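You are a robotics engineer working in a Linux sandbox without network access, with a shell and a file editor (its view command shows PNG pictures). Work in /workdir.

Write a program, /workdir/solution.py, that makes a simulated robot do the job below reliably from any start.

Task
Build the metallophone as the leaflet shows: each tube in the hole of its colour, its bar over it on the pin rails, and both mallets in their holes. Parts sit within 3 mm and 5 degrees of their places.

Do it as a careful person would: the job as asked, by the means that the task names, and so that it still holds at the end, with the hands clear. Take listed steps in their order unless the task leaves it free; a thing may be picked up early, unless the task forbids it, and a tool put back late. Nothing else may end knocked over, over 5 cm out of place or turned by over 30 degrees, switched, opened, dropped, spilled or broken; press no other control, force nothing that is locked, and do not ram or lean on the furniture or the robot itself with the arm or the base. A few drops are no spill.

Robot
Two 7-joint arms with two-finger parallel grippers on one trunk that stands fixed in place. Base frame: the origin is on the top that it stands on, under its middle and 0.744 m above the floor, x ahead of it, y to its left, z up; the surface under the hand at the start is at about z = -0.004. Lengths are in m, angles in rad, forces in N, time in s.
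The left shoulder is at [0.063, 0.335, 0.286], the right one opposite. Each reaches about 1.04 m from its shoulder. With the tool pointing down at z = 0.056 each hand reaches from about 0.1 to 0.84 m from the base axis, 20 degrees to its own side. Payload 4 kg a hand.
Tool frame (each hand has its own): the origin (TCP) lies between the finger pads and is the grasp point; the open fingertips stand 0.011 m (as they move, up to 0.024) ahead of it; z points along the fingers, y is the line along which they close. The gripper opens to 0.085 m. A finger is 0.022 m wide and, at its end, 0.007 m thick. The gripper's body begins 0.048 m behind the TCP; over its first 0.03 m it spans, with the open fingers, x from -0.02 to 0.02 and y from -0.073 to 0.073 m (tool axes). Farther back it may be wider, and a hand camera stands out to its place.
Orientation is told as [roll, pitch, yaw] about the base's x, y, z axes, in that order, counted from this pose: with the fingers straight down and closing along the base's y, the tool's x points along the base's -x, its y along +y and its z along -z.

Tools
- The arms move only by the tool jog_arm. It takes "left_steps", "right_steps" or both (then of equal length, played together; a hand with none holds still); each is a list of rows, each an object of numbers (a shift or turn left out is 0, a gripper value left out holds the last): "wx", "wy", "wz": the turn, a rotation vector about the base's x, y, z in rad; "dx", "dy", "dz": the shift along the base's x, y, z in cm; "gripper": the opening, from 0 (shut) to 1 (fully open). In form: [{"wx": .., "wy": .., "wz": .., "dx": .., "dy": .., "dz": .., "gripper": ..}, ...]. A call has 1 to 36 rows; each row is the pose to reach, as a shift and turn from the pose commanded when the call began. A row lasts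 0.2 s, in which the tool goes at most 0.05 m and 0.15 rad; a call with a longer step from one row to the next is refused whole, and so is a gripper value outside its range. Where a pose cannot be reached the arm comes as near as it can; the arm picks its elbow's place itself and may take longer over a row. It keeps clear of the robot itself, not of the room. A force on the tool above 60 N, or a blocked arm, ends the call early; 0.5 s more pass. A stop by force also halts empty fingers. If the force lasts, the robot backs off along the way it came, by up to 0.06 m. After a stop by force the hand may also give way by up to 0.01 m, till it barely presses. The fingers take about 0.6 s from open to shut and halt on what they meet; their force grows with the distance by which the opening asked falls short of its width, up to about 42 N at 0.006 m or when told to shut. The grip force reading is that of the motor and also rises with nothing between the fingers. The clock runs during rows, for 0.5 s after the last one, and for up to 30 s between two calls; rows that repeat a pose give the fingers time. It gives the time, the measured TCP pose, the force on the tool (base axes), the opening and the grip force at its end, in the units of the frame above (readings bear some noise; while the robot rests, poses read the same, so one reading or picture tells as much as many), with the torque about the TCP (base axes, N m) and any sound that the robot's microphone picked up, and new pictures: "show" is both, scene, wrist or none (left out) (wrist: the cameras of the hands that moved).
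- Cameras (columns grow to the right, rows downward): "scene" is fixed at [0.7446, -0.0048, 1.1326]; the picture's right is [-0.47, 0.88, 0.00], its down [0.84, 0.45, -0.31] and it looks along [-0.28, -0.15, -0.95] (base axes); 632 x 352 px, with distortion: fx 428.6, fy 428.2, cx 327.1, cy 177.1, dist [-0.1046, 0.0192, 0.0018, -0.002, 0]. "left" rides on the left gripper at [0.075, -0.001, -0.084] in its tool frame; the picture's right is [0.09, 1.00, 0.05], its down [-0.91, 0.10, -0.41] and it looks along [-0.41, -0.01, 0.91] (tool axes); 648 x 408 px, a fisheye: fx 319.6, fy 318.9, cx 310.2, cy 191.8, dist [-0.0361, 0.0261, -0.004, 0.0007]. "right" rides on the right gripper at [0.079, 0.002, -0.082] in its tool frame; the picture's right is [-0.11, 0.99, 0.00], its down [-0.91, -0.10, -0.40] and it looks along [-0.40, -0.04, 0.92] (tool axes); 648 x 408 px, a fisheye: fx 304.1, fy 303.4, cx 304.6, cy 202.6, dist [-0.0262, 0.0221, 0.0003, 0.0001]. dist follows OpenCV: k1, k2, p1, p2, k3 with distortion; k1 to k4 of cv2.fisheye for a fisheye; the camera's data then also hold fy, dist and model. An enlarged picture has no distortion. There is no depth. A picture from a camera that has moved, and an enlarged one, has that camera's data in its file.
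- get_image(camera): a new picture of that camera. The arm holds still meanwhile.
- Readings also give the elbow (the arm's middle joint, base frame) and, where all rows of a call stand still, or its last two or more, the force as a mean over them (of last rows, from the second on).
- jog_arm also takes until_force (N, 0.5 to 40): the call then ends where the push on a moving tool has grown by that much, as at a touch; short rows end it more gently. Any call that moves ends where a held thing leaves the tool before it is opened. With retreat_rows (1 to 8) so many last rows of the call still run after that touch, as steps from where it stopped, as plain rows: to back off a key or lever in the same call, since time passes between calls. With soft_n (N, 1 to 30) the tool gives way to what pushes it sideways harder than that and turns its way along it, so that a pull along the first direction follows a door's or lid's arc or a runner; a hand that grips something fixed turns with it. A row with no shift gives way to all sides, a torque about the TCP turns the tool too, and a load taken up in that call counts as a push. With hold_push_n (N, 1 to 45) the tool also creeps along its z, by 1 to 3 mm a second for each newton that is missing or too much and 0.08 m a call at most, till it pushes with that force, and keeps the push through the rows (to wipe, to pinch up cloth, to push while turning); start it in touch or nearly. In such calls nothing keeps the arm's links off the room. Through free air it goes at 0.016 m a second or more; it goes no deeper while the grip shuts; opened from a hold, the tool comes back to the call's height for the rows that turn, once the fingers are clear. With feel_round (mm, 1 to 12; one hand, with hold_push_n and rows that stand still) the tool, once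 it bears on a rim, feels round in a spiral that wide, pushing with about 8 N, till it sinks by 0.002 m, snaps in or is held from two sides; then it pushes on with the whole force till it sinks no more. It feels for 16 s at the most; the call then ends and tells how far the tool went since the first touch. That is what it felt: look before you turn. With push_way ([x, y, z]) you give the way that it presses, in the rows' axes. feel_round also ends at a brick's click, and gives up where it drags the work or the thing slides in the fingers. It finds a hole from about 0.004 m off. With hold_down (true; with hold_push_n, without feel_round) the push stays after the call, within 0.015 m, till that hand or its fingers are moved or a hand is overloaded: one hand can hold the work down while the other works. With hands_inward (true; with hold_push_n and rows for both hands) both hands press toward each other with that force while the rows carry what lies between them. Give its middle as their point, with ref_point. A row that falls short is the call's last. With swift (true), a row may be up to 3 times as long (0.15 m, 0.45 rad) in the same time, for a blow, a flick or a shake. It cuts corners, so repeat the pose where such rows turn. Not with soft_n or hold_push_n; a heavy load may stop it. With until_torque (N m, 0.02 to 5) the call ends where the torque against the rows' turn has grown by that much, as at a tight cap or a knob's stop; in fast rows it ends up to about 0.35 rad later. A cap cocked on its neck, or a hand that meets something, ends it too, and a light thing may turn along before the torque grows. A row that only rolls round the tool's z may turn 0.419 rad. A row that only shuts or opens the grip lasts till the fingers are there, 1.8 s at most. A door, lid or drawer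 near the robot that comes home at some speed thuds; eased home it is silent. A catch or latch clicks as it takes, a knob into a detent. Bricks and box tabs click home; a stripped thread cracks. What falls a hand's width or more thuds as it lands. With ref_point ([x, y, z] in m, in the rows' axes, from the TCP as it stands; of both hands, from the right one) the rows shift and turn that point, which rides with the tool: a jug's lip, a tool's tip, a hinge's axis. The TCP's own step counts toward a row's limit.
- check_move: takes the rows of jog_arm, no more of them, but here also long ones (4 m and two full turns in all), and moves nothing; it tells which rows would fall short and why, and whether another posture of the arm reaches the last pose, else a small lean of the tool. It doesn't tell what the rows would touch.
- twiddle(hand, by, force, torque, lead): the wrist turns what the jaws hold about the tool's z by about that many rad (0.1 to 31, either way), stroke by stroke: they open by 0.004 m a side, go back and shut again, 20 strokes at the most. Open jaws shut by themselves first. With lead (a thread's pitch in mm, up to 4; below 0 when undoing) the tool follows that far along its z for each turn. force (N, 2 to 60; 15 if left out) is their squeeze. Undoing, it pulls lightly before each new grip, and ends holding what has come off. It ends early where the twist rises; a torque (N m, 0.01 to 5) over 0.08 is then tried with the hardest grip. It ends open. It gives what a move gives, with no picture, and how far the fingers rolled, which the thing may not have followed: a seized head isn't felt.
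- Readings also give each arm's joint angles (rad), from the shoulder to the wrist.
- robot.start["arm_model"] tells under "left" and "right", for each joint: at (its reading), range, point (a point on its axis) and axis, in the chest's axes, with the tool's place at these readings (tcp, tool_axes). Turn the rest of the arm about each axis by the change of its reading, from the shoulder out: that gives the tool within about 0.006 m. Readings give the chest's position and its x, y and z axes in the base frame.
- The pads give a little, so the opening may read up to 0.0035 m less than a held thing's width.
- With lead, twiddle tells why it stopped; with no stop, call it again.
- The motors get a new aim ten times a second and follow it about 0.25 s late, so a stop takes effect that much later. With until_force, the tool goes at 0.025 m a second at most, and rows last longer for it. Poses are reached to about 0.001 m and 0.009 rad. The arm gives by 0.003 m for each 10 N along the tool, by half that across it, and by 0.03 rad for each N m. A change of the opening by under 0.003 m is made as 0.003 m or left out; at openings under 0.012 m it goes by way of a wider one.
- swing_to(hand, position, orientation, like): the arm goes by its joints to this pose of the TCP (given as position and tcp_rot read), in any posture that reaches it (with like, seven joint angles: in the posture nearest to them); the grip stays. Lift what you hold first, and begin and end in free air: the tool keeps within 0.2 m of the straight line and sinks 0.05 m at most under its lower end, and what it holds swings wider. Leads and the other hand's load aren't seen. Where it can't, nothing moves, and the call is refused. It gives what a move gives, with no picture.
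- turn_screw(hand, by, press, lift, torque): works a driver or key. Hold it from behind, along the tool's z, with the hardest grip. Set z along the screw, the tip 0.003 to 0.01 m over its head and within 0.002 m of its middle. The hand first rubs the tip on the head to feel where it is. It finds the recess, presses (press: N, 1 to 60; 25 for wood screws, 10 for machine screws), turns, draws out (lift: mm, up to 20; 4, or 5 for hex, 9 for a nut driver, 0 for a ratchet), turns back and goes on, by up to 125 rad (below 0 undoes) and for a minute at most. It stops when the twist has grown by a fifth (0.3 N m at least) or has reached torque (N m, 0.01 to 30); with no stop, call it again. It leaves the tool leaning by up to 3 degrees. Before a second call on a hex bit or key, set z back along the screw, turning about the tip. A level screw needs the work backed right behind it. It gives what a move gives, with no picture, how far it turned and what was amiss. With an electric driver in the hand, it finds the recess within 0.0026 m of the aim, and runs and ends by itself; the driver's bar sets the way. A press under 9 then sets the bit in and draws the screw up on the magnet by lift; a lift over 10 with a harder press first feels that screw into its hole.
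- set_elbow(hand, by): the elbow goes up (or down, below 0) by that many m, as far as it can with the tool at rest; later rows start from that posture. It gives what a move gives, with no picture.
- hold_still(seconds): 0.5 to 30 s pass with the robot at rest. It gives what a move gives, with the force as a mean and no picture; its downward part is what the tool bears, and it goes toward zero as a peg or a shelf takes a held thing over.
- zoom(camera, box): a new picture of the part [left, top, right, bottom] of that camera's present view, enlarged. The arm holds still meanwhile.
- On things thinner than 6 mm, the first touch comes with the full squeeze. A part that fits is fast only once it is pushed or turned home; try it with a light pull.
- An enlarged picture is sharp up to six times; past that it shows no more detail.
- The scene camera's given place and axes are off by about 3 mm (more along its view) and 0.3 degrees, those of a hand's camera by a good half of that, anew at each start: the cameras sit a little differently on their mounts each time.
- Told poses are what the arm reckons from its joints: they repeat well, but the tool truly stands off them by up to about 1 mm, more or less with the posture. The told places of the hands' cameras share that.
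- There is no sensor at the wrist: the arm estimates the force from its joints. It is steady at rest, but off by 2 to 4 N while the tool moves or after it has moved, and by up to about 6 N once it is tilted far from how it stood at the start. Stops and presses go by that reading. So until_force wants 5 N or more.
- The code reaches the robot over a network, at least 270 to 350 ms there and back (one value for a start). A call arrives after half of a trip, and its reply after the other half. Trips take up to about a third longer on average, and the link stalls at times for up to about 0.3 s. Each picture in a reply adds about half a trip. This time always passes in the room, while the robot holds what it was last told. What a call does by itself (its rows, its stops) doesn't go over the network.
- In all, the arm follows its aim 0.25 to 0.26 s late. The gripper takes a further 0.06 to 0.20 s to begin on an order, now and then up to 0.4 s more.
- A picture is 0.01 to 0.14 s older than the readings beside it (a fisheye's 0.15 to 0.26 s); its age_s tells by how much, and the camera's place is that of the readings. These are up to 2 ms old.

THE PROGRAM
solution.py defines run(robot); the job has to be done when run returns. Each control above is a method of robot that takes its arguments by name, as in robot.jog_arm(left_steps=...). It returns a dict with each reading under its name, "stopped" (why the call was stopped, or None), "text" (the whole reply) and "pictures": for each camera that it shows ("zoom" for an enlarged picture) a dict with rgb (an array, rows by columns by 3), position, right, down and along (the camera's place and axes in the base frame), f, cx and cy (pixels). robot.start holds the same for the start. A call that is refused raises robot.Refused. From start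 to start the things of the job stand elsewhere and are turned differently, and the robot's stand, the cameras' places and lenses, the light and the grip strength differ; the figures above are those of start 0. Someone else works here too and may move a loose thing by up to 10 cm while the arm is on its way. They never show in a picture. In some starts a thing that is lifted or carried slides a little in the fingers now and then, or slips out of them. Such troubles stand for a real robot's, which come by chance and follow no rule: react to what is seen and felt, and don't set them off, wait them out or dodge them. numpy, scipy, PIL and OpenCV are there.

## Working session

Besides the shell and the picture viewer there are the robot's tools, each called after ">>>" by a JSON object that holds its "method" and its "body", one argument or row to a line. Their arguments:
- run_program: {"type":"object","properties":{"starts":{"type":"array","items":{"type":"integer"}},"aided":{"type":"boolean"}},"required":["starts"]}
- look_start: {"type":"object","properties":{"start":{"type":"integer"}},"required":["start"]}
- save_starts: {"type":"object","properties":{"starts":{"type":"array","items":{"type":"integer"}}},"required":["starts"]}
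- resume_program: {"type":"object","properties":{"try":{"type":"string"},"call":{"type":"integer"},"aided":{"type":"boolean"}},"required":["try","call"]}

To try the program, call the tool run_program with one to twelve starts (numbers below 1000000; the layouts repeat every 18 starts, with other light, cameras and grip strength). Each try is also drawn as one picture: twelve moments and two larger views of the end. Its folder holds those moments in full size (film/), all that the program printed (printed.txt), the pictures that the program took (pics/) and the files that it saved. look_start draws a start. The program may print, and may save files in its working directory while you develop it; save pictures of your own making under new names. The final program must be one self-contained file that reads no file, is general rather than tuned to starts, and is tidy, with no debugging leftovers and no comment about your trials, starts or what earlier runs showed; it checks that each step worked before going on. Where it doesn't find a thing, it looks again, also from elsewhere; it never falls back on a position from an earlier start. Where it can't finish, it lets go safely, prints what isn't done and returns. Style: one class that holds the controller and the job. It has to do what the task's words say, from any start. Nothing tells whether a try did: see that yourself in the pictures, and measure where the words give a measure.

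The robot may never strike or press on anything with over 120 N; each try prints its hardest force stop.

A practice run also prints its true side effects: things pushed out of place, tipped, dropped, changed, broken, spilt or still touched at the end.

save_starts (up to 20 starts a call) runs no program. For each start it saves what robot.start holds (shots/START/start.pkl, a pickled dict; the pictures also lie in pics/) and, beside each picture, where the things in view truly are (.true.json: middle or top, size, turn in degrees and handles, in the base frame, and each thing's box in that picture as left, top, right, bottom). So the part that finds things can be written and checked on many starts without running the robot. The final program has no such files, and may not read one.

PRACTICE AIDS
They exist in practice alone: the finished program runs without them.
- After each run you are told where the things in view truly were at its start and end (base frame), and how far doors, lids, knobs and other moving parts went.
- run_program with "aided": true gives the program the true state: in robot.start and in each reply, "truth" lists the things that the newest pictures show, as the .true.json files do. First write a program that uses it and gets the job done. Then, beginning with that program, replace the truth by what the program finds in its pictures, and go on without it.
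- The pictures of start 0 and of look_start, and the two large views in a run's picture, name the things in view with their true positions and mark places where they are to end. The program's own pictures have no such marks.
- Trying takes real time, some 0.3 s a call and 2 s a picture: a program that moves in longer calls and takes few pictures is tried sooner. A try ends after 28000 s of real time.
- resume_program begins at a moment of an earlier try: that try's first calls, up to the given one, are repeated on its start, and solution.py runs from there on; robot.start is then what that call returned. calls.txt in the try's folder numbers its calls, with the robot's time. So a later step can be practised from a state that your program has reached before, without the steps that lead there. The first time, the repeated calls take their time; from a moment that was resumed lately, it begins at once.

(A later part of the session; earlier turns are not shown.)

```bash
cd /workdir; cat src/e_search.py src/f_arms.py
```

```text
def plan_view(view, cells, others):
    """The picture laid onto a level grid of points, and how much it can be trusted at each."""
    eye, pixels = view.pose[:3, 3], project(view, cells)
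    drop = eye[2] - cells[0, 0, 2]
    coarseness = ((cells - eye) ** 2).sum(-1) / (view.focal[0] * drop)
    seen = sample(view.mask, pixels, cv2.INTER_NEAREST)
    steps = np.array([cells[0, 1] - cells[0, 0], cells[1, 0] - cells[0, 0]])
    for solids, pose in others:
        for one in solids:
            rays = carry(pose, one.points) - eye
            if rays[:, 2].min() > -drop:
                shadow = (eye - rays * drop / rays[:, 2:].clip(None, -0.02) - cells[0, 0]) @ steps.T / CELL ** 2
                cv2.fillConvexPoly(seen, cv2.convexHull(shadow.astype(np.int32)), 0)
    smooth = cv2.GaussianBlur(view.rgb, (0, 0), max(0.4 * CELL * view.focal[0] / drop, 0.3))
    trust = cv2.erode(seen, np.ones((3, 3))) / (1 + (coarseness / 0.0025) ** 4)
    return sample(smooth, pixels), trust.astype(np.float32)


def footprint(shape, rest):
    """Edge points, their directions and painted points of a resting shape, seen from above."""
    eye = carry(inv(rest), 10 * UP)
    loops = [silhouette(one, eye) for one in shape.drawn] + shape.marks
    points, ways = map(np.vstack, zip(*(along_loop(loop, CELL) for loop in loops)))
    shown, painted = (~hidden(at, eye, [(shape.solids, np.eye(4))], -0.00005) for at in (points, shape.paint))
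    return carry(rest, points[shown]), ways[shown] @ rest[:3, :3].T, carry(rest, shape.paint[painted])


def search(views, shape, area, heights, colour=None, rest=np.eye(4), yaws=(0,), others=(), edges=1.0, count=3):
    """Slide a resting shape over an area, which is a pose and two half lengths.

    Gives the best (score, pose) pairs; the shape's origin lies at one of the heights.
    """
    ground, half_x, half_y = area
    xs, ys = spread(half_x, CELL), spread(half_y, CELL)
    cells = carry(ground, lattice(xs, ys, [0])).reshape(len(xs), len(ys), 3).transpose(1, 0, 2).copy()
    points, ways, paint = footprint(shape, rest)
    radius = int(norm(points[:, :2], axis=1).max() / CELL) + 2
    found = []
    for height in heights:
        cells[..., 2] = height + shape.level * abs(rest[2, 2])
        evidence, weight = np.zeros(cells.shape, np.float32), 0.15
        for view in views:
            rgb, trust = plan_view(view, cells, others)
            evidence[..., :2] += edge_field(rgb, 0.7) * trust[..., None]
            if colour is not None:
                evidence[..., 2] += likeness(rgb * view.balance, colour) * trust
            weight += trust
        evidence = np.pad(evidence / weight[..., None], ((radius, radius), (radius, radius), (0, 0)))
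        best, best_yaw = np.full(cells.shape[:2], -9, np.float32), np.zeros(cells.shape[:2])
        for yaw in yaws:
            turn = place(turn=(0, 0, yaw))[:2, :3].T
            stamp = np.zeros((2 * radius + 1, 2 * radius + 1, 3), np.float32)
            column, row = (points @ turn / CELL + radius).round().astype(int).T
            np.add.at(stamp[..., :2], (row, column), edges * doubled(unit(ways @ turn)) / len(points))
            column, row = (paint @ turn / CELL + radius).round().astype(int).T
            np.add.at(stamp[..., 2], (row, column), 1 / max(len(paint), 1))
            score = cv2.matchTemplate(evidence, stamp, cv2.TM_CCORR)
            best_yaw[score > best] = yaw
            best = np.maximum(best, score)
        for _ in range(count):
            _, score, _, (column, row) = cv2.minMaxLoc(best)
            pose = ground @ place(turn=(0, 0, best_yaw[row, column])) @ rest
            pose[:3, 3] = (*cells[row, column, :2], height)
            found.append((score, pose))
            body = points @ place(turn=(0, 0, best_yaw[row, column]))[:2, :3].T / CELL + (column, row)
            body = (body[:, None] + lattice([-2, 3], [-2, 3])).reshape(-1, 2)
            cv2.fillConvexPoly(best, cv2.convexHull(body.astype(np.int32)), -9)
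    return sorted(found, key=lambda pair: -pair[0])[:count]


def tint(rgb):
    """Hue and saturation as a complex number."""
    red, green, blue = np.moveaxis(np.asarray(rgb, np.float32), -1, 0)
    return (red - (green + blue) / 2 + 0.866j * (green - blue)) / ((red + green + blue) / 3 + 15)


def likeness(rgb, colour):
    """How much like a colour these are, from 0 to 1. Shade and glare count far less than hue."""
    wanted = tint(colour)
    off = (tint(rgb) - wanted) * np.exp(-1j * np.angle(wanted))
    shade = np.log((np.mean(rgb, -1) + 15) / (np.mean(colour) + 15))
    return 1 / (1 + (off.real / (0.12 + 0.3 * abs(wanted))) ** 2 + (off.imag / 0.17) ** 2 + (shade / 0.8) ** 2)


def colours_at(view, shape, pose, others=()):
    """The colours at a shape's painted points; not a number where they are hidden."""
    points, eye = carry(pose, shape.paint), view.pose[:3, 3]
    unseen = hidden(points, eye, [(shape.solids, pose)], -0.0002) | hidden(points, eye, others)
    colours = sample(view.rgb, project(view, points)) * view.balance
    return np.where((in_sight(view, points) & ~unseen)[:, None], colours, np.nan)


def letter_match(view, part, pose):
    """How well a bar's middle looks like its letter, standing upright (-1 to 1)."""
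    canvas = cv2.putText(np.zeros((120, 120), np.uint8), part.letter, (20, 100), cv2.FONT_HERSHEY_SIMPLEX, 3, 255, 13)
    left, top, width, height = cv2.boundingRect(canvas)
    letter = cv2.resize(canvas[top:top + height, left:left + width], (25, 29), interpolation=cv2.INTER_AREA)
    grid = lattice(-spread(0.25, 0.018), -spread(0.216, 0.018), [0]) * part.shape.width + UP * part.shape.level
    points = carry(pose, grid)
    if not in_sight(view, points).all():
        return 0.0
    whiteness = sample(view.rgb, project(view, points)).min(1)
    return unit(whiteness - whiteness.mean()) @ unit(letter.ravel() - letter.mean())


def letter_upright(views, part, pose):
    """A bar's pose or that pose turned round, whichever shows its letter upright."""
    ways = (pose, pose @ place(turn=UP * np.pi))
    return max(ways, key=lambda way: sum(letter_match(view, part, way) for view in views if part.letter))


def shaft_end_scores(view, shape, poses, axis):
    """For poses of a held mallet, 0.001 rad apart about an axis, how well the hand's picture shows its end.

    There an edge runs across the shaft, whose sides show before that place but not beyond.
    """
    pose, span = poses[len(poses) // 2], 35
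    rim = np.array([np.cross(pose[:3, 2], axis), axis]) @ pose[:3, :3]
    arc = np.linspace(-np.pi / 2, np.pi / 2, 13)
    points, ways = (np.c_[np.cos(at), np.sin(at)] @ rim for at in (arc, arc + np.pi / 2))
    edges = edge_support(view, shape.end + points * shape.radius, ways, np.array(poses), 0.00016)
    across, sides = edges[:, 3:-3].mean(1), np.convolve(edges[:, [0, -1]].mean(1), np.ones(span) / span)
    return across + (sides - 0.7 * np.roll(sides, -span - 15).clip(0))[:len(poses)]


def heightened(view):
    """The view with its contrast raised, so that faint edges count in full."""
    return Record(**{**vars(view), "rgb": view.rgb * 3, "fields": {}})


def best_of(views, shape, pose, changes, others=(), slack=0.0, spacing=0.004):
    """The score and pose of that change (a shift and a turn) which suits the pictures best."""
    poses = [nudge(pose, change[:3], change[3:]) for change in changes]
    scores = agreement(views, shape, poses, others, slack, spacing)
    return scores.max(), poses[scores.argmax()]


def explore(views, shape, expected, freedom, others=(), enough=0.8):
    """Like fit, but it starts from many poses, so that it doesn't settle on the wrong edges. Gives score and pose."""
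    def merit(pose):
        unlikeliness = norm(np.concatenate(gap(expected, pose)) @ np.linalg.pinv(freedom))
        return agreement(views, shape, [pose], others, 0.0002, 0.005)[0] - 0.012 * unlikeliness

    best = fit(views, shape, expected, freedom, others, 0.002, 0.003)
    for share, slack in ((1, 0.3 * abs(freedom[:, :3]).max()), (0.5, 0.0008), (0.4, 0.0006)):
        if merit(best) < enough:
            poses = [nudge(best, change[:3], change[3:]) for change in share * SCATTER @ freedom]
            likeliest = np.argsort(-agreement(views, shape, poses, others, slack, 0.008))[:2 + 6 // len(views)]
            best = max(best, *(fit(views, shape, poses[at], freedom, others, 0.0015, 0.003) for at in likeliest), key=merit)
    best = fit(views, shape, best, freedom, others, 0.001)
    return merit(best), best


def slides(reach, step, yaw=0.0, yaw_step=1.0, rise=0.0):
    """Changes of a thing that stays level."""
    return lattice(spread(reach, step), spread(reach, step), spread(rise, 2 * step), [0], [0], spread(yaw, yaw_step))


# ---------------------------------------------------------------- the controller and the job

class Mishap(Exception):
    """A step did not go as it should."""


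def require(condition, trouble):
    if not condition:
        raise Mishap(trouble)


def other_than(hand):
    return HANDS[hand == "left"]


class MetallophoneBuilder:
    def __init__(self, robot):
        self.robot = robot
        self.readings = dict(robot.start)
        self.aim = {hand: self.tool(hand) for hand in HANDS}
        self.arms = {hand: self.measure_arm(hand) for hand in HANDS}
        lenses = [make_view(picture, name) for name, picture in robot.start["pictures"].items()]
        self.cameras = {lens.camera: Record(lens=lens, error=np.eye(4), balance=np.full(3, lens.gain, np.float32))
                        for lens in lenses}
        for hand in HANDS:
            self.cameras[hand].mount = inv(self.tool(hand)) @ self.cameras[hand].lens.told
            self.arms[other_than(hand)].neighbour = self.parked_arm(hand)
        self.pole = [lathe([(0.03, 0.1), (0.03, 1.0)], (-0.004, 0))], np.eye(4)
        trunk = [lathe([(0.054, -0.01), (0.054, 0.05)]), block(0.085, 0.029, 0.05, 0.125, (-0.035, 0))]
        trunk += [lathe([(0.055, -0.01), (0.055, 0.33)], arm.shoulder[:2]) for arm in self.arms.values()]
        self.size, self.table = 1.0, 0.0
        self.frame = self.leaflet = self.work_area = None
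        self.parts, self.ground, self.furniture = [], [], [(trunk, np.eye(4)), self.pole]
        self.held, self.unreached = None, []

    # ------------------------------------------------------------ the arms

    def ask(self, control, **arguments):
        """Use one of the robot's controls and keep its readings. Gives the reply, or None if it was refused."""
        try:
            reply = getattr(self.robot, control)(**arguments)
        except self.robot.Refused:
            return None
        self.readings.update(reply)
        return reply

    def measure_arm(self, hand):
        model = self.robot.start["arm_model"][hand]
        joints = np.array(model["point"]) + self.readings["chest position"]
        return Record(shoulder=np.r_[joints[0, :2], joints[1, 2]], upper=norm(joints[3] - joints[1]),
                      fore=norm(joints[5] - joints[3]), wrist=norm(np.subtract(model["tcp"], model["point"][5])),
                      first_sense=np.sign(model["axis"][0][2]),
                      last_sense=-np.sign(np.dot(model["axis"][6], model["tool_axes"][2])))

    def tool(self, hand):
        return tool_pose(self.readings[hand + "_position"], self.readings[hand + "_tcp_rot"])

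    def opening(self, hand):
        return self.readings[hand + "_gripper_width"]

    def posture(self, hand, tool):
        """The arm with its elbow up: how far it stretches, how its wrist bends, and its last joint's twist."""
        arm = self.arms[hand]
        wrist = tool[:3, 3] - arm.wrist * tool[:3, 2]
        stretch, out = norm(wrist - arm.shoulder), unit(wrist - arm.shoulder)
        ahead = min((stretch ** 2 + arm.upper ** 2 - arm.fore ** 2) / (2 * stretch), arm.upper)
        elbow = arm.shoulder + ahead * out + np.sqrt(arm.upper ** 2 - ahead ** 2) * unit(UP - out[2] * out)
        x, y, z = unit(wrist - elbow) @ tool[:3, :3]
        return Record(stretch=stretch, elbow=elbow, wrist=wrist, bend=np.arccos(z), twist=np.arctan2(y, x))

    def arm_spheres(self, hand, elbow, wrist):
        centres = np.vstack([np.linspace(self.arms[hand].shoulder, elbow, 10), np.linspace(elbow, wrist, 8)])
        return np.c_[centres, np.full(len(centres), 0.048)]

    def twist(self, hand):
        return self.arms[hand].last_sense * self.readings[hand + "_joint angles"][6]

    def within_reach(self, hand, tool, spare=0.0):
        """The pose, shifted on the level as far as the arm's length and its wrist's bend need."""
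        arm = self.arms[hand]
        out = tool[:3, 3] - arm.wrist * tool[:3, 2] - arm.shoulder
        level, height = out * [1, 1, 0], out[2]
        least, most = (side_of(bound, height) for bound in np.add(STRETCH, [spare, -spare]))
        slope = np.sin(BEND - np.arccos(tool[:3, 2] @ unit(level)) - 0.05)
        climb = arm.fore * min(slope, height / (arm.upper + arm.fore))
        most = min(most, side_of(arm.fore, climb) + side_of(arm.upper, height - climb))
        return nudge(tool, unit(level) * np.clip(norm(level), max(least, 0.17), most) - level)

    def rows(self, hand, poses):
        """The poses as rows for the arm; their turns run on smoothly past half a turn."""
        rows, last = [], np.zeros(3)
        for pose in poses:
            shift, turn = gap(self.aim[hand], pose)
            last = min((turn, turn - 2 * np.pi * unit(turn)), key=lambda same: norm(same - last))
            rows.append(dict(zip(("dx", "dy", "dz", "wx", "wy", "wz"), np.r_[100 * shift, last].tolist())))
        return rows

    def move(self, hand, poses, opening=None, step=ROW_SHIFT, rest=0, **stops):
        """Go through the poses in straight lines and then stand for some rows. False if it was stopped."""
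        path, last = [], self.aim[hand]
        for pose in poses:
            shift, turn = gap(last, pose)
            count = int(max(norm(shift) / step, norm(turn) / ROW_TURN)) + 1
            path += [nudge(last, shift * share, turn * share) for share in np.arange(1, count + 1) / count]
            last = pose
        path += [last] * rest
        for first in range(0, len(path), ROWS_A_CALL):
            some = path[first:first + ROWS_A_CALL]
            rows = self.rows(hand, some)
            if opening is not None:
                rows[0]["gripper"] = min(opening / FULL_OPENING, 1.0)
            reply = self.ask("jog_arm", **{hand + "_steps": rows}, **stops)
            shift, turn = gap(some[-1], self.tool(hand))
            if not reply or reply["stopped"] or norm(shift) > (0.007 if stops else 0.004) or norm(turn) > 0.03:
                self.aim[hand] = self.tool(hand)
                return False
            self.aim[hand] = some[-1] if stops else nudge(some[-1], shift / 4, turn / 4)
        return True

    def set_fingers(self, hand, opening):
        return self.move(hand, [], opening, rest=1)

    def raise_elbow(self, hand):
        """Keep the arm's links high above the things on the table."""
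        wanted = self.posture(hand, self.tool(hand)).elbow - self.readings[hand + "_elbow"]
        if norm(wanted) > 0.07 and wanted[2] > 0.012:
            self.ask("set_elbow", hand=hand, by=float(wanted[2]))

    def swing(self, hand, goal):
        """Go to a pose by the joints, into the posture in which all links lie in one upright plane."""
        arm, posture = self.arms[hand], self.posture(hand, goal)
        out = unit((posture.wrist - arm.shoulder) * [1, 1, 0])
        upper, fore = unit(posture.elbow - arm.shoulder), unit(posture.wrist - posture.elbow)
        joints = np.array([arm.first_sense * bearing(out), np.arcsin(upper @ out), 0, np.arccos(upper @ fore), 0,
                           posture.bend, arm.last_sense * posture.twist])
        if abs(joints - self.readings[hand + "_joint angles"]).max() > 0.4:
            self.ask("swing_to", hand=hand, position=goal[:3, 3].tolist(), orientation=tool_angles(goal).tolist(),
                     like=joints.tolist())
            self.aim[hand] = self.tool(hand)

    def parking_pose(self, hand):
        """High up at the arm's own side, out of the other arm's way."""
        shoulder = self.arms[hand].shoulder
        aside = 0.55 * np.sign(shoulder[1])
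        spot = shoulder * [1, 1, 0] + [BERTH * np.cos(aside), BERTH * np.sin(aside), OVERHEAD + 0.04]
        return tool_pose(spot, (0, 0, aside + np.pi + np.clip(self.twist(hand), -2.4, 2.4)))

    def parked_arm(self, hand):
        """The body that a parked arm is for the other one."""
        tool, shoulder = self.parking_pose(hand), self.arms[hand].shoulder
        elbow = self.posture(hand, tool).elbow + UP * 0.05
        upper = solid(np.vstack([circle(0.06, shoulder), circle(0.06, elbow)]))
        return [lathe([(0.06, 0), (0.06, shoulder[2])], shoulder[:2]), upper,
                lathe([(0.1, tool[2, 3] - 0.02), (0.1, elbow[2])], tool[:2, 3])], np.eye(4)

    def bodies(self, *without, built=(True, False)):
        """The known things; built picks the frame with what sits on it, the others, or both."""
        things = [(self.frame, True), (self.leaflet, False), *((part, part.seated) for part in self.parts)]
        return [(thing.shape.solids, thing.pose) for thing, on_frame in things if on_frame in built
                and all(thing is not one for one in (None, *without)) and thing.pose is not None]

    def arm_room(self, hand, tools, without=None):
        """The free room round the arm's links at each pose of the tool."""
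        postures = [self.posture(hand, tool) for tool in tools]
        links = np.array([self.arm_spheres(hand, posture.elbow, posture.wrist) for posture in postures])
        return clearance(links[..., :3], links[..., 3], self.bodies(without) + [self.pole, self.arms[hand].neighbour]).min(1)

    def room(self, hand, tools, opening, part=None, grip=None):
        """The free room round the arm, the hand and the part in its grip, at each pose."""
        load = carry(inv(grip), part.skin) if part else ()
        bodies = self.bodies(part) + self.furniture + self.ground + [self.arms[hand].neighbour]
        return np.minimum(hand_room(tools, opening, bodies, load), self.arm_room(hand, tools, part))

    def sweep(self, hand, start, twist, goal):
        """Places on the level, and angles, that lead the tool round its shoulder. The wrist turns the free way.

        Close to the shoulder the tool mainly goes in or out, for a turn there would wind up the arm.
        """
        first, last = tool_angles(start), tool_angles(goal)
        outs = np.array([start, goal])[:, :2, 3] - self.arms[hand].shoulder[:2]
        radii, (begin, end) = norm(outs, axis=1), bearing(outs)
        spin = self.posture(hand, goal).twist - twist + end - begin
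        last[2] += 2 * np.pi * round((first[2] + spin - last[2]) / (2 * np.pi))
        count = int(max((np.ptp(radii) + abs(end - begin) * 0.7) / 0.02, norm(last - first) / 0.065)) + 2
        angles = np.linspace(begin, end, count)
        berth = np.minimum(radii[0] + 0.5 * abs(angles - begin), radii[1] + 0.5 * abs(angles - end))
        radii = np.maximum(np.linspace(*radii, count), np.minimum(berth, BERTH))
        places = self.arms[hand].shoulder[:2] + np.c_[np.cos(angles), np.sin(angles)] * radii[:, None]
        return list(zip(places, np.linspace(first, last, count)))

    def route(self, hand, start, twist, goal, opening, part=None, grip=None):
        """Poses that lead up, across and down to the goal, as low as is safe; None if there is no such way."""
        across, best = self.sweep(hand, start, twist, goal), None
        lowest = max(start[2, 3], goal[2, 3], 0 if self.ground else OVERHEAD)
        ends = self.room(hand, [start, goal], opening, part, grip)
        for height in np.arange(lowest, max(lowest, OVERHEAD) + 0.13, 0.03):
            climbs = [[nudge(end, UP * rise) for rise in np.arange(0, height - end[2, 3], 0.02)] for end in (start, goal)]
            path = climbs[0] + [tool_pose((*at, height), angles) for at, angles in across] + climbs[1][::-1]
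            path = [start, *(self.within_reach(hand, pose) for pose in path[1:-1]), goal]
            places = np.array(path)[:, :3, 3]
            wanted = np.min([np.full(len(path), 0.015), *(free - 0.002 + 0.05 * norm(places - at, axis=1)
                                                          for free, at in zip(ends, places[[0, -1]]))], 0)
            spare = (self.room(hand, path, opening, part, grip) - wanted).min()
            if best is None or spare > best[0] + 0.001 or spare >= 0:
                best = spare, path
            if spare >= 0:
                break
        return best[1] if best[0] > -0.008 else None

    def reaches(self, hand, path):
        """Whether the robot, by its own word, can follow these poses."""
        some = path[::-(len(path) // ROWS_A_CALL + 1)][::-1]
        reply = self.ask("check_move", **{hand + "_steps": self.rows(hand, some)})
        if reply and "every row is in reach" not in reply["text"]: print('   !! check', reply["text"][:400])#DEV
        return not reply or "every row is in reach" in reply["text"]

    def travel(self, hand, goal, opening=None, onward=()):
        """Take the hand, with what it holds, to a pose in free air from which it can reach some onward poses."""
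        load = (self.held.part, self.held.grip) if self.held and self.held.hand == hand else ()
        path = self.route(hand, self.aim[hand], self.twist(hand), goal, opening or self.opening(hand), *load)
        if not path: print('   !! no route')#DEV
        path = path and thinned(path, ROW_SHIFT, ROW_TURN)
        if not (path and self.reaches(hand, [*path, *onward]) and self.move(hand, path, opening, rest=2)):
            return False
        self.raise_elbow(hand)
        return True

    def park(self, hand):
        """Wait high up at the arm's own side, out of the other arm's way. Gives whether the hand got there."""
        goal = self.parking_pose(hand)
        spot = goal[:3, 3]
        if norm(self.tool(hand)[:3, 3] - spot) > 0.03:
            if not self.travel(hand, goal):
                self.move(hand, [self.within_reach(hand, nudge(self.aim[hand], UP * rise))
                                 for rise in np.linspace(0, spot[2] - self.aim[hand][2, 3], 10)])
            if self.tool(hand)[2, 3] > OVERHEAD:
                self.swing(hand, goal)
        return norm(self.tool(hand)[:3, 3] - spot) < 0.03

    # ------------------------------------------------------------ the cameras

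    def camera_now(self, name):
        camera = self.cameras[name]
        told = self.tool(name) @ camera.mount if name in HANDS else camera.lens.told
        return Record(**{**vars(camera.lens), "pose": told @ camera.error})

    def look(self, name, points=None):
        """A new picture, enlarged on some points if any are given, with the robot masked out."""
        if points is None:
            picture = self.robot.get_image(camera=name)["pictures"][name]
        else:
            lens = self.camera_now(name)
            limit = np.array(lens.mask.shape[::-1])
            pixels = project(lens, points)
            pixels = pixels[pixels[:, 0] > -999].clip(0, limit) if pixels.max() > -999 else limit[None] / 2
            low, high = (pixels.min(0) - 12).clip(0, limit - 40), (pixels.max(0) + 12).clip(40, limit)
            picture = self.robot.zoom(camera=name, box=[int(edge) for edge in (*low, *high)])["pictures"]["zoom"]
        view = self.corrected(make_view(picture, name))
        view.call = len(self.robot.log) - 1#DEV
        for hand in HANDS:
            tool, spheres = self.tool(hand), gripper_spheres(self.opening(hand))
            if hand == name:
                spheres = spheres[spheres[:, 2] > -0.09]
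            spheres = np.c_[carry(tool, spheres[:, :3]), spheres[:, 3] * 1.25 + 0.0015]
            if hand != name:
                links = self.arm_spheres(hand, self.readings[hand + "_elbow"], self.posture(hand, tool).wrist)
                spheres = np.vstack([spheres, links]) + [0, 0, 0, 0.008]
            mask_out(view, spheres)
        return view

    def corrected(self, view):
        camera = self.cameras[view.camera]
        view.pose, view.balance = view.told @ camera.error, camera.balance / view.gain
        return view

    def overview(self):
        for hand in HANDS:
            self.park(hand)
        return self.look("scene")

    def look_down_on(self, hand, target, twist, height=OVERHEAD, lean=0.0):
        """Take the hand's camera to where it sees the target from above, or as near as the arm comes."""
        out = target - self.arms[hand].shoulder
        tool = tool_pose(np.r_[target[:2], height], (0, -lean, np.arctan2(out[1], out[0]) + np.pi + twist))
        camera = tool @ self.cameras[hand].mount
        ray = camera[:3, :3] @ [0, -0.15, 1]
        tool[:3, 3] += target - camera[:3, 3] - ray * (target[2] - camera[2, 3]) / ray[2]
        tool[0, 3] = max(tool[0, 3], 0.2 + 0.3 * max(tool[0, 2], 0))
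        self.park(other_than(hand))
        return self.travel(hand, self.within_reach(hand, tool, 0.025), FULL_OPENING)
```

```bash
cd /workdir; cat src/g_survey.py src/h_plan.py
```

```text
    # ------------------------------------------------------------ finding the things

    @staticmethod
    def ring_colours(views, shape, pose):
        colours = np.hstack([colours_at(view, shape, pose).reshape(8, -1, 3) for view in views])
        return np.ma.median(np.ma.masked_invalid(colours), 1).filled(0)

    def frame_in(self, view):
        """Search one picture for the frame. Gives the score, pose and size of the best match."""
        best = (-1, None, None)
        for size in (0.94, 0.98, 1.02, 1.06):
            shape = frame_shape(size)
            rings = Record(**{**vars(shape), "drawn": []})
            rows = search([view], rings, (place((0.45, 0, 0)), 0.35, 0.5), [FRAME_HEIGHT * size - 0.005],
                          yaws=np.arange(0, np.pi, 0.04), count=2)
            for (_, row), holes_off, flip in product(rows, range(-2, 3), (0, np.pi)):
                pose = row @ place((holes_off * HOLE_PITCH * size, 0, 0), (0, 0, flip))
                score, pose = best_of([view], shape, pose, slides(0.003, 0.0015, 0.02, 0.01), slack=0.002)
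                seen = self.ring_colours([view], shape, pose)
                score = (score + np.mean([likeness(*pair) for pair in zip(seen, COLOURS.values())])) / 2
                if score > best[0]:
                    best = (score, pose, size)
        return best

    def find_frame(self):
        """Look for the frame with a hand's camera: where the fixed camera suggests, then elsewhere."""
        suggested = self.frame_in(self.overview())[1][:3, 3]
        for spot in (suggested, *lattice([0.45], [-0.15, 0.15, -0.4, 0.4], [FRAME_HEIGHT])):
            hand = self.hands_near(spot)[0]
            self.look_down_on(hand, spot, np.clip(self.twist(hand), -2.3, 2.3))
            score, pose, size = self.frame_in(self.look(hand))
            print('frame',hand,score,pose[:3,3],size)#DEV
            if score > 0.42:
                self.size, self.frame = size, Record(shape=frame_shape(size), pose=pose)
                return True
        return False

    def shift_frame(self, pose):
        for part in self.parts:
            if part.seated:
                part.pose = pose @ inv(self.frame.pose) @ part.pose
        self.frame.pose = pose

    def level_frame(self):
        """The frame's pose without the small errors of height and tilt that the last picture left in it."""
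        return place((*self.frame.pose[:2, 3], self.table + FRAME_HEIGHT * self.size), UP * bearing(self.frame.pose[:3, 0]))

    def assembly(self, parts):
        """The frame, the rim of its top face and some of the parts that sit on it, as one shape."""
        shape, seated = self.frame.shape, [solid(carry(part.seat, one.points)) for part in parts for one in part.shape.drawn]
        return make_shape(1, shape.drawn + seated, shape.marks + [shape.drawn[0].points[4:]])

    def follow_frame(self, views):
        """Find the frame, with what sits on it, after it may have been moved."""
        old, whole = self.level_frame(), self.assembly([part for part in self.parts if part.seated and part.kind != "mallet"])
        found = search(views, whole, (old, 0.14, 0.14), [old[2, 3]], yaws=spread(0.7, 0.02), count=1)
        found += search(views, whole, (old, 0.14, 0.14), [old[2, 3] + 0.015], yaws=spread(0.7, 0.02), count=1)
        guesses = [old] + [best_of(views, whole, nudge(pose, UP * (old[2, 3] - pose[2, 3])),
                                   slides(0.012, 0.002, 0.02, 0.01), slack=0.002, spacing=0.008)[1] for _, pose in found]
        poses = [fit(views, whole, guess, LEVEL, reach=0.003, spacing=0.003) for guess in guesses]
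        score, pose = max(((agreement(views, whole, [pose])[0], pose) for pose in poses), key=first_item)
        self.note('!! follow', score, gap(old, pose))#DEV
        if score > 0.3:
            self.shift_frame(pose)

    def hands_near(self, spot):
        return sorted(HANDS, key=lambda hand: norm(self.arms[hand].shoulder - spot))

    def fly_over(self, closely=False):
        """Pictures of the whole table from both hands and the fixed camera, and enlarged ones of the frame."""
        wide, close = [], []
        middle = self.frame.pose[:3, 3]
        ends = carry(self.frame.pose, np.array([[0.33, 0, -0.08], [-0.33, 0, -0.08]]))
        corners = carry(self.frame.pose, self.frame.shape.drawn[0].points)
        for hand in self.hands_near(middle):
            end, way = ends[np.argmax(ends[:, 1] * self.arms[hand].shoulder[1])], np.sign(self.twist(hand))
            for target, twist, lean in ((end, 2.3, 0), (middle, 2.3, 0.4), (middle, 0.8, -0.3), (end, -0.6, 0),
                                        (middle, -0.8, 0), (middle, -2.3, 0)):
                self.look_down_on(hand, target, way * twist, lean=lean)
                wide.append(self.look(hand))
                if closely:
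                    close.append(self.look(hand, corners))
        wide.append(self.overview())
        return wide, close + [self.look("scene", corners)] if closely else []

    def calibrate(self, views):
        """Work out the frame's pose and size, and how the cameras truly sit, from views of the frame."""
        shape, rough = self.frame.shape, self.frame.pose
        spots = lattice(HOLES_X, [-0.05, 0.05], [0]) * self.size
        sightings = []
        for view in map(self.corrected, views):
            _, pose = best_of([view], shape, rough, slides(0.014, 0.002, 0.01, 0.01, 0.012), slack=0.002, spacing=0.008)
            pose = fit([view], shape, pose, np.diag([0.005] * 3 + [0.004, 0.004, 0.02]), reach=0.0025)
            print(view.camera,agreement([view], shape, [pose]),pose[:3,3]-rough[:3,3])#DEV
            if agreement([view], shape, [pose])[0] > 0.4:
                shown = in_sight(view, carry(pose, spots))
                sightings.append((view, spots[shown], carry(inv(view.pose) @ pose, spots[shown])))

        def unpacked(unknowns):
            errors = {name: place(*(six.reshape(2, 3) * MOUNT_ERRORS[name in HANDS]))
                      for name, six in zip(self.cameras, unknowns[5:].reshape(-1, 6))}
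            return nudge(rough, unknowns[:3] / 1000, UP * unknowns[3] / 1000), 1 + unknowns[4] / 1000, errors

        def misses(unknowns):
            pose, growth, errors = unpacked(unknowns)
            out = [unknowns[5:]]
            for view, points, seen in sightings:
                expected = carry(inv(view.told @ errors[view.camera]) @ pose, points * growth)
                out.append((unit(expected) * norm(seen, axis=1)[:, None] - seen).ravel() / 0.0008)
            return np.concatenate(out)

        sol = least_squares(misses, np.zeros(23), loss="soft_l1")
        pose, growth, errors = unpacked(sol.x)
        print('calib',sol.x.round(1),(sol.fun[18:].std()*.8).round(2),abs(sol.fun[18:]*.8).max().round(2))#DEV
        self.size *= growth
        self.frame = Record(shape=frame_shape(self.size), pose=pose)
        self.table = pose[2, 3] - FRAME_HEIGHT * self.size
        for name, camera in self.cameras.items():
            camera.error = errors[name]
        return all(sum(view.camera == hand for view, _, _ in sightings) >= 3 for hand in HANDS)

    def balance_colours(self, views):
        """Take each camera's colour cast from the rings on the frame."""
        for name, camera in self.cameras.items():
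            own = [self.corrected(view) for view in views if view.camera == name]
            seen = self.ring_colours(own, self.frame.shape, self.frame.pose)
            if seen.any(1).all():
                camera.balance *= np.mean(list(COLOURS.values()), 0) / seen.mean(0)
        for view in views:
            self.corrected(view)

    def find_leaflet(self, views):
        """The leaflet is the tallest thing to keep clear of. Any straight edge behind the frame may be its foot."""
        edge, behind = make_shape(1, [], [rectangle(0.2, 0.0005)], level=0.002), (self.frame.pose @ place((0, 0.22, 0)), 0.7, 0.2)
        edges = search(views, edge, behind, [self.table], yaws=spread(0.6, 0.02), others=self.bodies(), count=16)
        along, tried = lattice(spread(0.12, 0.006), spread(0.004, 0.004), [0]), []
        for (_, foot), size in product(edges, 1 + spread(0.12, 0.02)):
            changes = np.pad(along @ foot[:3, :3].T, ((0, 0), (0, 3)))
            tried.append((*best_of(views, leaflet_shape(size), foot, changes, slack=0.003, spacing=0.03), size))
        best = 0.3
        for _, pose, size in sorted(tried, key=lambda one: -one[0])[:6]:
            shape = leaflet_shape(size)
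            pose = fit(views, shape, pose, LEVEL, reach=0.006, spacing=0.01)
            score = agreement(views, shape, [pose], self.bodies(self.leaflet), 0.001, 0.01)[0]
            if score > best:
                best, self.leaflet = score, Record(shape=shape, pose=pose)
        if self.leaflet: print('leaflet',best,self.leaflet.shape.level/.13,(inv(self.frame.pose)@self.leaflet.pose)[:3,3],gap(self.frame.pose,self.leaflet.pose)[1])#DEV

    def evidence(self, views, part, pose):
        """How well the pictures show the part at a pose, by its edges and its colour (0 to 1)."""
        others, alike, weight = self.bodies(part), 0.0, 1.0
        rivals = COLOURS.values() if part.colour in COLOURS.values() else [part.colour]
        for view in views:
            colours = colours_at(view, part.shape, pose, others)
            colours = colours[np.isfinite(colours[:, 0])]
            if len(colours):
                trust = len(colours) * sharpness(view, pose)
                own, *each = (likeness(np.median(colours, 0), colour) for colour in (part.colour, *rivals))
                alike, weight = alike + trust * own * own / max(each), weight + trust
        edges = completeness(views, part.shape, pose, 2 if part.round else 0, others)
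        self.dbg=(round(edges,2),round(alike/weight,2))#DEV
        return np.cbrt(edges ** 2 * alike / weight)

    def sightings(self, views, part, rest, area, floors=(0,), count=4):
        """Poses, well apart, at which the part may rest in an area, on the table or so high over it."""
        attitude, upright = nudge(rest, -rest[:3, 3]), rest[2, 2] > 0.9
        radius = norm(carry(attitude, part.skin)[:, :2], axis=1).max()
        yaws = [0] if part.round and upright else np.arange(0, np.pi * (2 - upright), 0.005 / radius)
        kept = []
        for _, pose in search(views, part.shape, area, np.add(floors, self.table + rest[2, 3]), part.colour,
                              attitude, yaws, self.bodies(part), count):
            if all(norm(gap(pose, other)[0][:2]) > 0.015 for other in kept):
                kept.append(pose)
        return kept[:count]

    def find_parts(self, views):
        """Share out what the pictures show among the laid-out parts, so that no two claim the same thing."""
        found, spots, claims = [], [], {}
        for row, part in enumerate(self.parts):
            for pose in self.sightings(views, part, part.laid_out, (self.frame.pose, 0.65, 0.35)):
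                pose = fit(views, part.shape, pose, LEVEL, self.bodies(), 0.003, 0.002)
                found.append((self.evidence(views, part, pose), row, letter_upright(views, part, pose)))
        for score, row, pose in sorted(found, key=lambda one: -one[0]):
            core = carry(pose, self.parts[row].skin * 0.6)
            if score > 0.3 and clearance(core, 0, self.bodies()).min() > 0:
                same = [spot for spot, body in enumerate(spots) if clearance(core, 0, [body]).min() < 0]
                claims.setdefault((row, same[0] if same else len(spots)), (score, pose))
                spots += [] if same else [(self.parts[row].shape.solids, pose)]
        scores = np.zeros((len(self.parts), len(spots)))
        for cell, (score, _) in claims.items():
            scores[cell] = score
        self.scores=scores#DEV
        for cell in zip(*linear_sum_assignment(-scores ** 3)):
            if cell in claims:
                self.parts[cell[0]].score, self.parts[cell[0]].pose = claims[cell]
        print('   found', [round(float(p.score),2) for p in self.parts])#DEV

    def settle(self, views, part, guess):
        """The evidence and the pose of a part that lies anyhow, about as guessed or turned end for end."""
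        middle, others = carry(guess, part.skin).mean(0), self.bodies(part)
        sharpest = sorted(views, key=lambda view: -sharpness(view, guess) * len(outline(view, part.shape, guess, others, 0.01)[0]))
        guesses = [guess] + [place(middle, UP * np.pi) @ place(-middle) @ guess] * bool(guess[2, 2] < 0.7)
        poses = [explore(sharpest[:5], part.shape, one, in_axes(one, part.unrest), others)[1] for one in guesses]
        score, pose = max(((self.evidence(views, part, pose), pose) for pose in poses), key=first_item)
        return score * (clearance(carry(pose, part.skin * 0.4), 0, others) > 0).mean(), letter_upright(views, part, pose)

    def relocate(self, views, part):
        """Search the pictures for a part that fell or was moved: first near its last place, at later tries all over."""
        frame, near = self.level_frame(), part.last_seen is not None and part.searches < 2
        table = (place((*part.last_seen[:2], 0)), 0.3, 0.3) if near else (frame, 0.8, 0.45)
        best = (0.3, part.pose)
        for area, floors, count in ((table, [0], 3), (table, [0.006, 0.012, 0.018, 0.025], 3),
                                    ((frame, 0.2, 0.1), FRAME_HEIGHT * self.size + np.arange(0, 0.04, 0.008), 2)):
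            for rest in part.rests if best[0] < SURE + 0.1 else ():
                for guess in self.sightings(views, part, rest, area, floors, count):
                    score, pose = self.settle(views, part, guess)
                    doubts = sum(norm(pose[:3, 3] - spot) < 0.008 for spot in part.doubted)
                    print('   maybe %.2f' % score, [float(x) for x in self.dbg], doubts, pose[:3, 3].round(3), pose[2, 2].round(2))#DEV
                    best = max(best, (score * 0.8 ** doubts, pose), key=first_item)
        part.score, part.pose = best
        print('   found', part.name, round(part.score, 2), None if part.pose is None else (part.pose[:3, 3], part.pose[2, :3]))#DEV

    def look_around(self):
        """Look the whole table over again, and find what has been moved or is lost."""
        views, _ = self.fly_over()
        self.keep('around', views)#DEV
        self.follow_frame(views)
        for part in sorted((part for part in self.parts if not part.seated), key=lambda part: part.pose is None):
            if part.pose is not None:
                if self.evidence(views, part, part.pose) > 0.85 * part.score:
                    continue
                part.last_seen = part.pose[:3, 3]
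                score, pose = self.settle(views, part, part.pose)
                self.note('moved? ' + part.name, score, gap(part.pose, pose))#DEV
                if score > SURE:
                    part.score, part.pose, part.disturbed = score, pose, True
                    continue
            part.disturbed = True
            self.relocate(views, part)

    def close_ups(self, parts):
        """Enlarged pictures of some parts from three sides."""
        spots = np.vstack([carry(part.pose, part.skin) for part in parts])
        middle, views = spots.mean(0), []
        hand = self.hands_near(middle)[0]
        for twist in np.array([2.0, 0.0, -2.0]) * np.sign(self.twist(hand)):
            self.look_down_on(hand, middle, twist)
            views.append(self.look(hand, np.vstack([spots, circle(0.08, middle)])))
        return views

    def examine(self, part):
        """Make sure from close by what a disturbed part is and how it lies."""
        views = self.close_ups([part])
        self.keep('examine ' + part.name, views); old = part.pose#DEV
        score, part.pose = self.settle(views, part, part.pose)
        self.note('examine', score, gap(old, part.pose)); self.show(views[-1], 'examine')#DEV
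        self.confirm(part, score > SURE, "what was taken for it is something else")

    def confirm(self, part, condition, trouble):
        """Unless the condition holds, the part is not as it was thought to be, and has to be looked for."""
        if not condition:
            part.last_seen, part.pose = part.pose[:3, 3], None
            part.doubted.append(part.last_seen)
            raise Mishap(trouble)

    def furnish(self):
        """The table, the racks under the bars and the block that holds the mallets."""
        self.ground = [([block(2, 2, -0.1, 0)], place(UP * self.table))]
        rack = [block(0.07, 0.04, 0, 0.005), *(block(0.025, 0.04, 0, RACK_HEIGHT * self.size, (x, 0)) for x in (-0.046, 0.046))]
        balls = [part.pose[:2, 3] for part in self.parts 
                 if part.kind == "mallet" and part.pose is not None and part.pose[2, 2] > 0.9 and not part.seated]
        for part in self.parts:
            if part.kind == "bar" and part.pose is not None and abs(part.pose[2, 3] - self.table - part.laid_out[2, 3]) < 0.003:
                self.ground.append((rack, nudge(part.pose, UP * (self.table - part.pose[2, 3]))))
        if balls:
            stand = place((*np.mean(balls, 0), self.table), UP * np.arctan2(*(balls[-1] - balls[0])[::-1]))
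            self.furniture.append(([block(0.06, 0.031, 0, 0.042 * self.size)], stand))

    def survey(self):
        """Find the frame, calibrate the cameras on it and find all other things. Gives whether that worked."""
        if not self.find_frame():
            return False
        wide, close = self.fly_over(closely=True)
        if not all(self.calibrate(close) for _ in range(2)):
            return False
        self.balance_colours(wide)
        self.find_leaflet(wide)
        self.parts = make_parts(self.size)
        self.find_parts(wide)
        self.furnish()
        corners = np.vstack([carry(pose, solids[0].points) for solids, pose in self.bodies(self.leaflet)]) * [1, 1, 0]
        self.work_area = [solid(np.vstack([corners - UP, corners + UP]))], np.eye(4)
        return True

    # ------------------------------------------------------------ planning

    def strain(self, hand, tool, rise):
        """How awkward a pose, and the one that far above it, are for the arm; infinite beyond its limits."""
        spare = np.array([[(posture.stretch - STRETCH[0]) / 0.04, (STRETCH[1] - posture.stretch) / 0.02,
                           (2.9 - abs(posture.twist)) / 0.7, (2.0 - posture.bend) / 0.15, (posture.bend - 0.3) / 0.3]
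                          for posture in (self.posture(hand, tool), self.posture(hand, nudge(tool, UP * rise)))]).min(0)
        if spare.min() < 0 or any(hand == other and np.allclose(tool, pose, atol=0.12) and
                                  norm(gap(tool, pose)[0]) < 0.02 for other, pose in self.unreached):
            return np.inf
        return np.arccos(min(-tool[2, 2], 1)) + ((1 - spare).clip(0) ** 2).sum()

    def crowding(self, grasp, part, bodies):
        """How tight the way straight down to a grasp is; infinite where the hand or the arm would touch."""
        column = [nudge(grasp.tool, UP * rise) for rise in np.arange(0, 0.125, 0.012)]
        free = min(hand_room(column, grasp.opening, bodies + self.furniture + [self.arms[grasp.hand].neighbour]).min(),
                   self.arm_room(grasp.hand, [grasp.tool, nudge(grasp.tool, UP * 0.25)], part).min() / 2)
        return np.inf if free < 0.0025 else 0.7 * max(1 - free / 0.014, 0) ** 2

    def grasps(self, part):
        """Costs and ways in which a hand might take the part as it lies."""
        axis = part.pose[:3, 2]
        if part.round and abs(axis[2]) > 0.95:
            closings = unit(np.cross(axis, circle(1, corners=24)))
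        else:
            closings = np.outer([1, -1], unit(np.cross(axis, UP)) if part.round else part.pose[:3, 1])
        rolls, offsets = ([0], [0]) if part.round else (spread(0.45, 0.09), spread(0.037, 0.037) * self.size)
        options = []
        for closing, pitch, roll in product(closings, spread(0.8, 0.2), rolls):
            ahead = unit(np.cross(UP, closing))
            axes = place(part.pose[:3, 3])
            axes[:3, :3] = np.c_[ahead, closing, np.cross(ahead, closing)]
            axes = axes @ place(turn=(roll, 0, 0)) @ place(turn=(0, pitch, 0))
            for offset, hand in product(offsets, HANDS):
                spot = nudge(axes, offset * part.pose[:3, 0])
                corner = np.clip(pitch / 0.3, -1, 1) * (part.bite - 0.011)
                tool = spot @ place((-corner, 0, part.bite - finger_length(part.shape.width)))
                cost = self.strain(hand, tool, HOVER) + 2 * abs(roll) + 14 * abs(offset)
                cost += 0.02 * abs(self.posture(hand, tool).twist - self.twist(hand))
                options += [(cost + 120 * shy, Record(hand=hand, tool=tool @ place((0, 0, -shy)),
                                                      opening=part.shape.width + 0.01 + 0.008 * abs(roll)))
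                            for shy in (0, 0.002, 0.004)]
        return options

    def free_seats(self, part):
        """The part's seats that no other part has taken."""
        taken = [other.pose[:3, 3] for other in self.parts if other.seated and other is not part]
        seats = [self.frame.pose @ seat for seat in part.seats]
        return [seat for seat in seats if all(norm(seat[:3, 3] - at) > 0.008 for at in taken)]

    def releases(self, hand, part, grip, goals, drop):
        """Ways to let go of the held part at one of the goals, or at most drop above it, cheapest first."""
        def surcharge(release):
            heights = np.arange(0, drop + 0.0005, 0.001)
            under = self.bodies(part, built=[True]) + self.ground
            clear = hand_room([nudge(release.tool, UP * height) for height in heights], release.opening, under) > 0.001
            if not clear[-1]:
                return np.inf
            release.drop = heights[len(clear) - np.argmin(np.r_[clear[::-1], False])]
            return 40 * release.drop + self.crowding(release, part, self.bodies(part, built=[False]))

        options, eye = [], self.camera_now("scene").pose[:3, 3]
        for goal, spin in product(goals, np.arange(0, 2 * np.pi, np.pi / (12 if part.round else 1))):
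            tool = goal @ place(turn=UP * spin) @ grip
            cost = self.strain(hand, tool, part.shape.entry + 0.015) + (1.5 if part.kind == "bar" and spin else 0)
            cost += 0.03 * abs(self.posture(hand, tool).twist - self.twist(hand)) if self.held else 0
            cost += 2 * max(tool[:3, 2] @ unit((tool[:3, 3] - eye) * [1, 1, 0]), 0) * (part.kind == "mallet")
            options.append((cost, Record(hand=hand, tool=tool, opening=part.shape.width + 0.006)))
        return cheapest_first(options, surcharge)

    def plans(self, part, goals, drop, patience=None):
        """Grasps that serve both to take the part and to put it at one of the goals, cheapest first.

        With patience, only so many of the easiest grasps are looked into.
        """
        def surcharge(grasp):
            if hand_room([grasp.tool], grasp.opening, self.ground)[0] < 0.0008:
                return np.inf
            cost = self.crowding(grasp, part, self.bodies(part))
            if cost < np.inf:
                ways = self.releases(grasp.hand, part, grip_on(part, grasp.tool), goals, drop)
                more, grasp.release = next(ways, (np.inf, None))
                cost += more
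            return cost

        return cheapest_first(sorted(self.grasps(part), key=first_item)[:patience], surcharge)

    def seatings(self, part, patience=None):
        """Plans to seat the part with one grasp. A fallen tube has none: the fingers would hold it too loosely."""
        if part.seated or part.pose is None or part.kind == "tube" and part.pose[2, 2] < 0.9:
            return iter(())
        return self.plans(part, self.free_seats(part), part.shape.drop, patience)

    def effort(self, part, patience=None):
        return next((cost for cost, _ in self.seatings(part, patience)), np.inf)

    def free_spots(self, part):
        """Poses in which the part could rest on the table, among the other things, the roomiest first."""
        places = carry(self.frame.pose, lattice(spread(0.5, 0.04), spread(0.28, 0.04), [0]))
        places[:, 2] = self.table + 0.005
        places = places[clearance(places, 0, [self.work_area]) < 0]
        yaws = [0] if part.kind == "tube" else bearing(self.frame.pose[:3, 0]) + np.arange(8) * np.pi / 4
        poses = [place((*at[:2], self.table), UP * yaw) @ part.rests[part.kind == "mallet"] for at, yaw in product(places, yaws)]
        floors = np.array([carry(pose, part.skin) for pose in poses]) * [1, 1, 0] + UP * (self.table + 0.005)
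        obstacles = self.bodies(part) + self.furniture + self.ground[1:]
        room = clearance(np.hstack([floors, floors + UP * 0.09]), 0, obstacles, 0.08).min(1)
        return [poses[index] for index in np.argsort(-room) if room[index] > 0.015]

    def handy_spots(self, part):
        """Some free spots on the table from which the part could be seated."""
        here, spots, every = part.pose, [], self.free_spots(part)
        for spot in every[::len(every) // 60 + 1]:
            part.pose = spot
            if len(spots) < 8 and self.effort(part, patience=150) < np.inf:
                spots.append(spot)
        part.pose = here
        return spots
```

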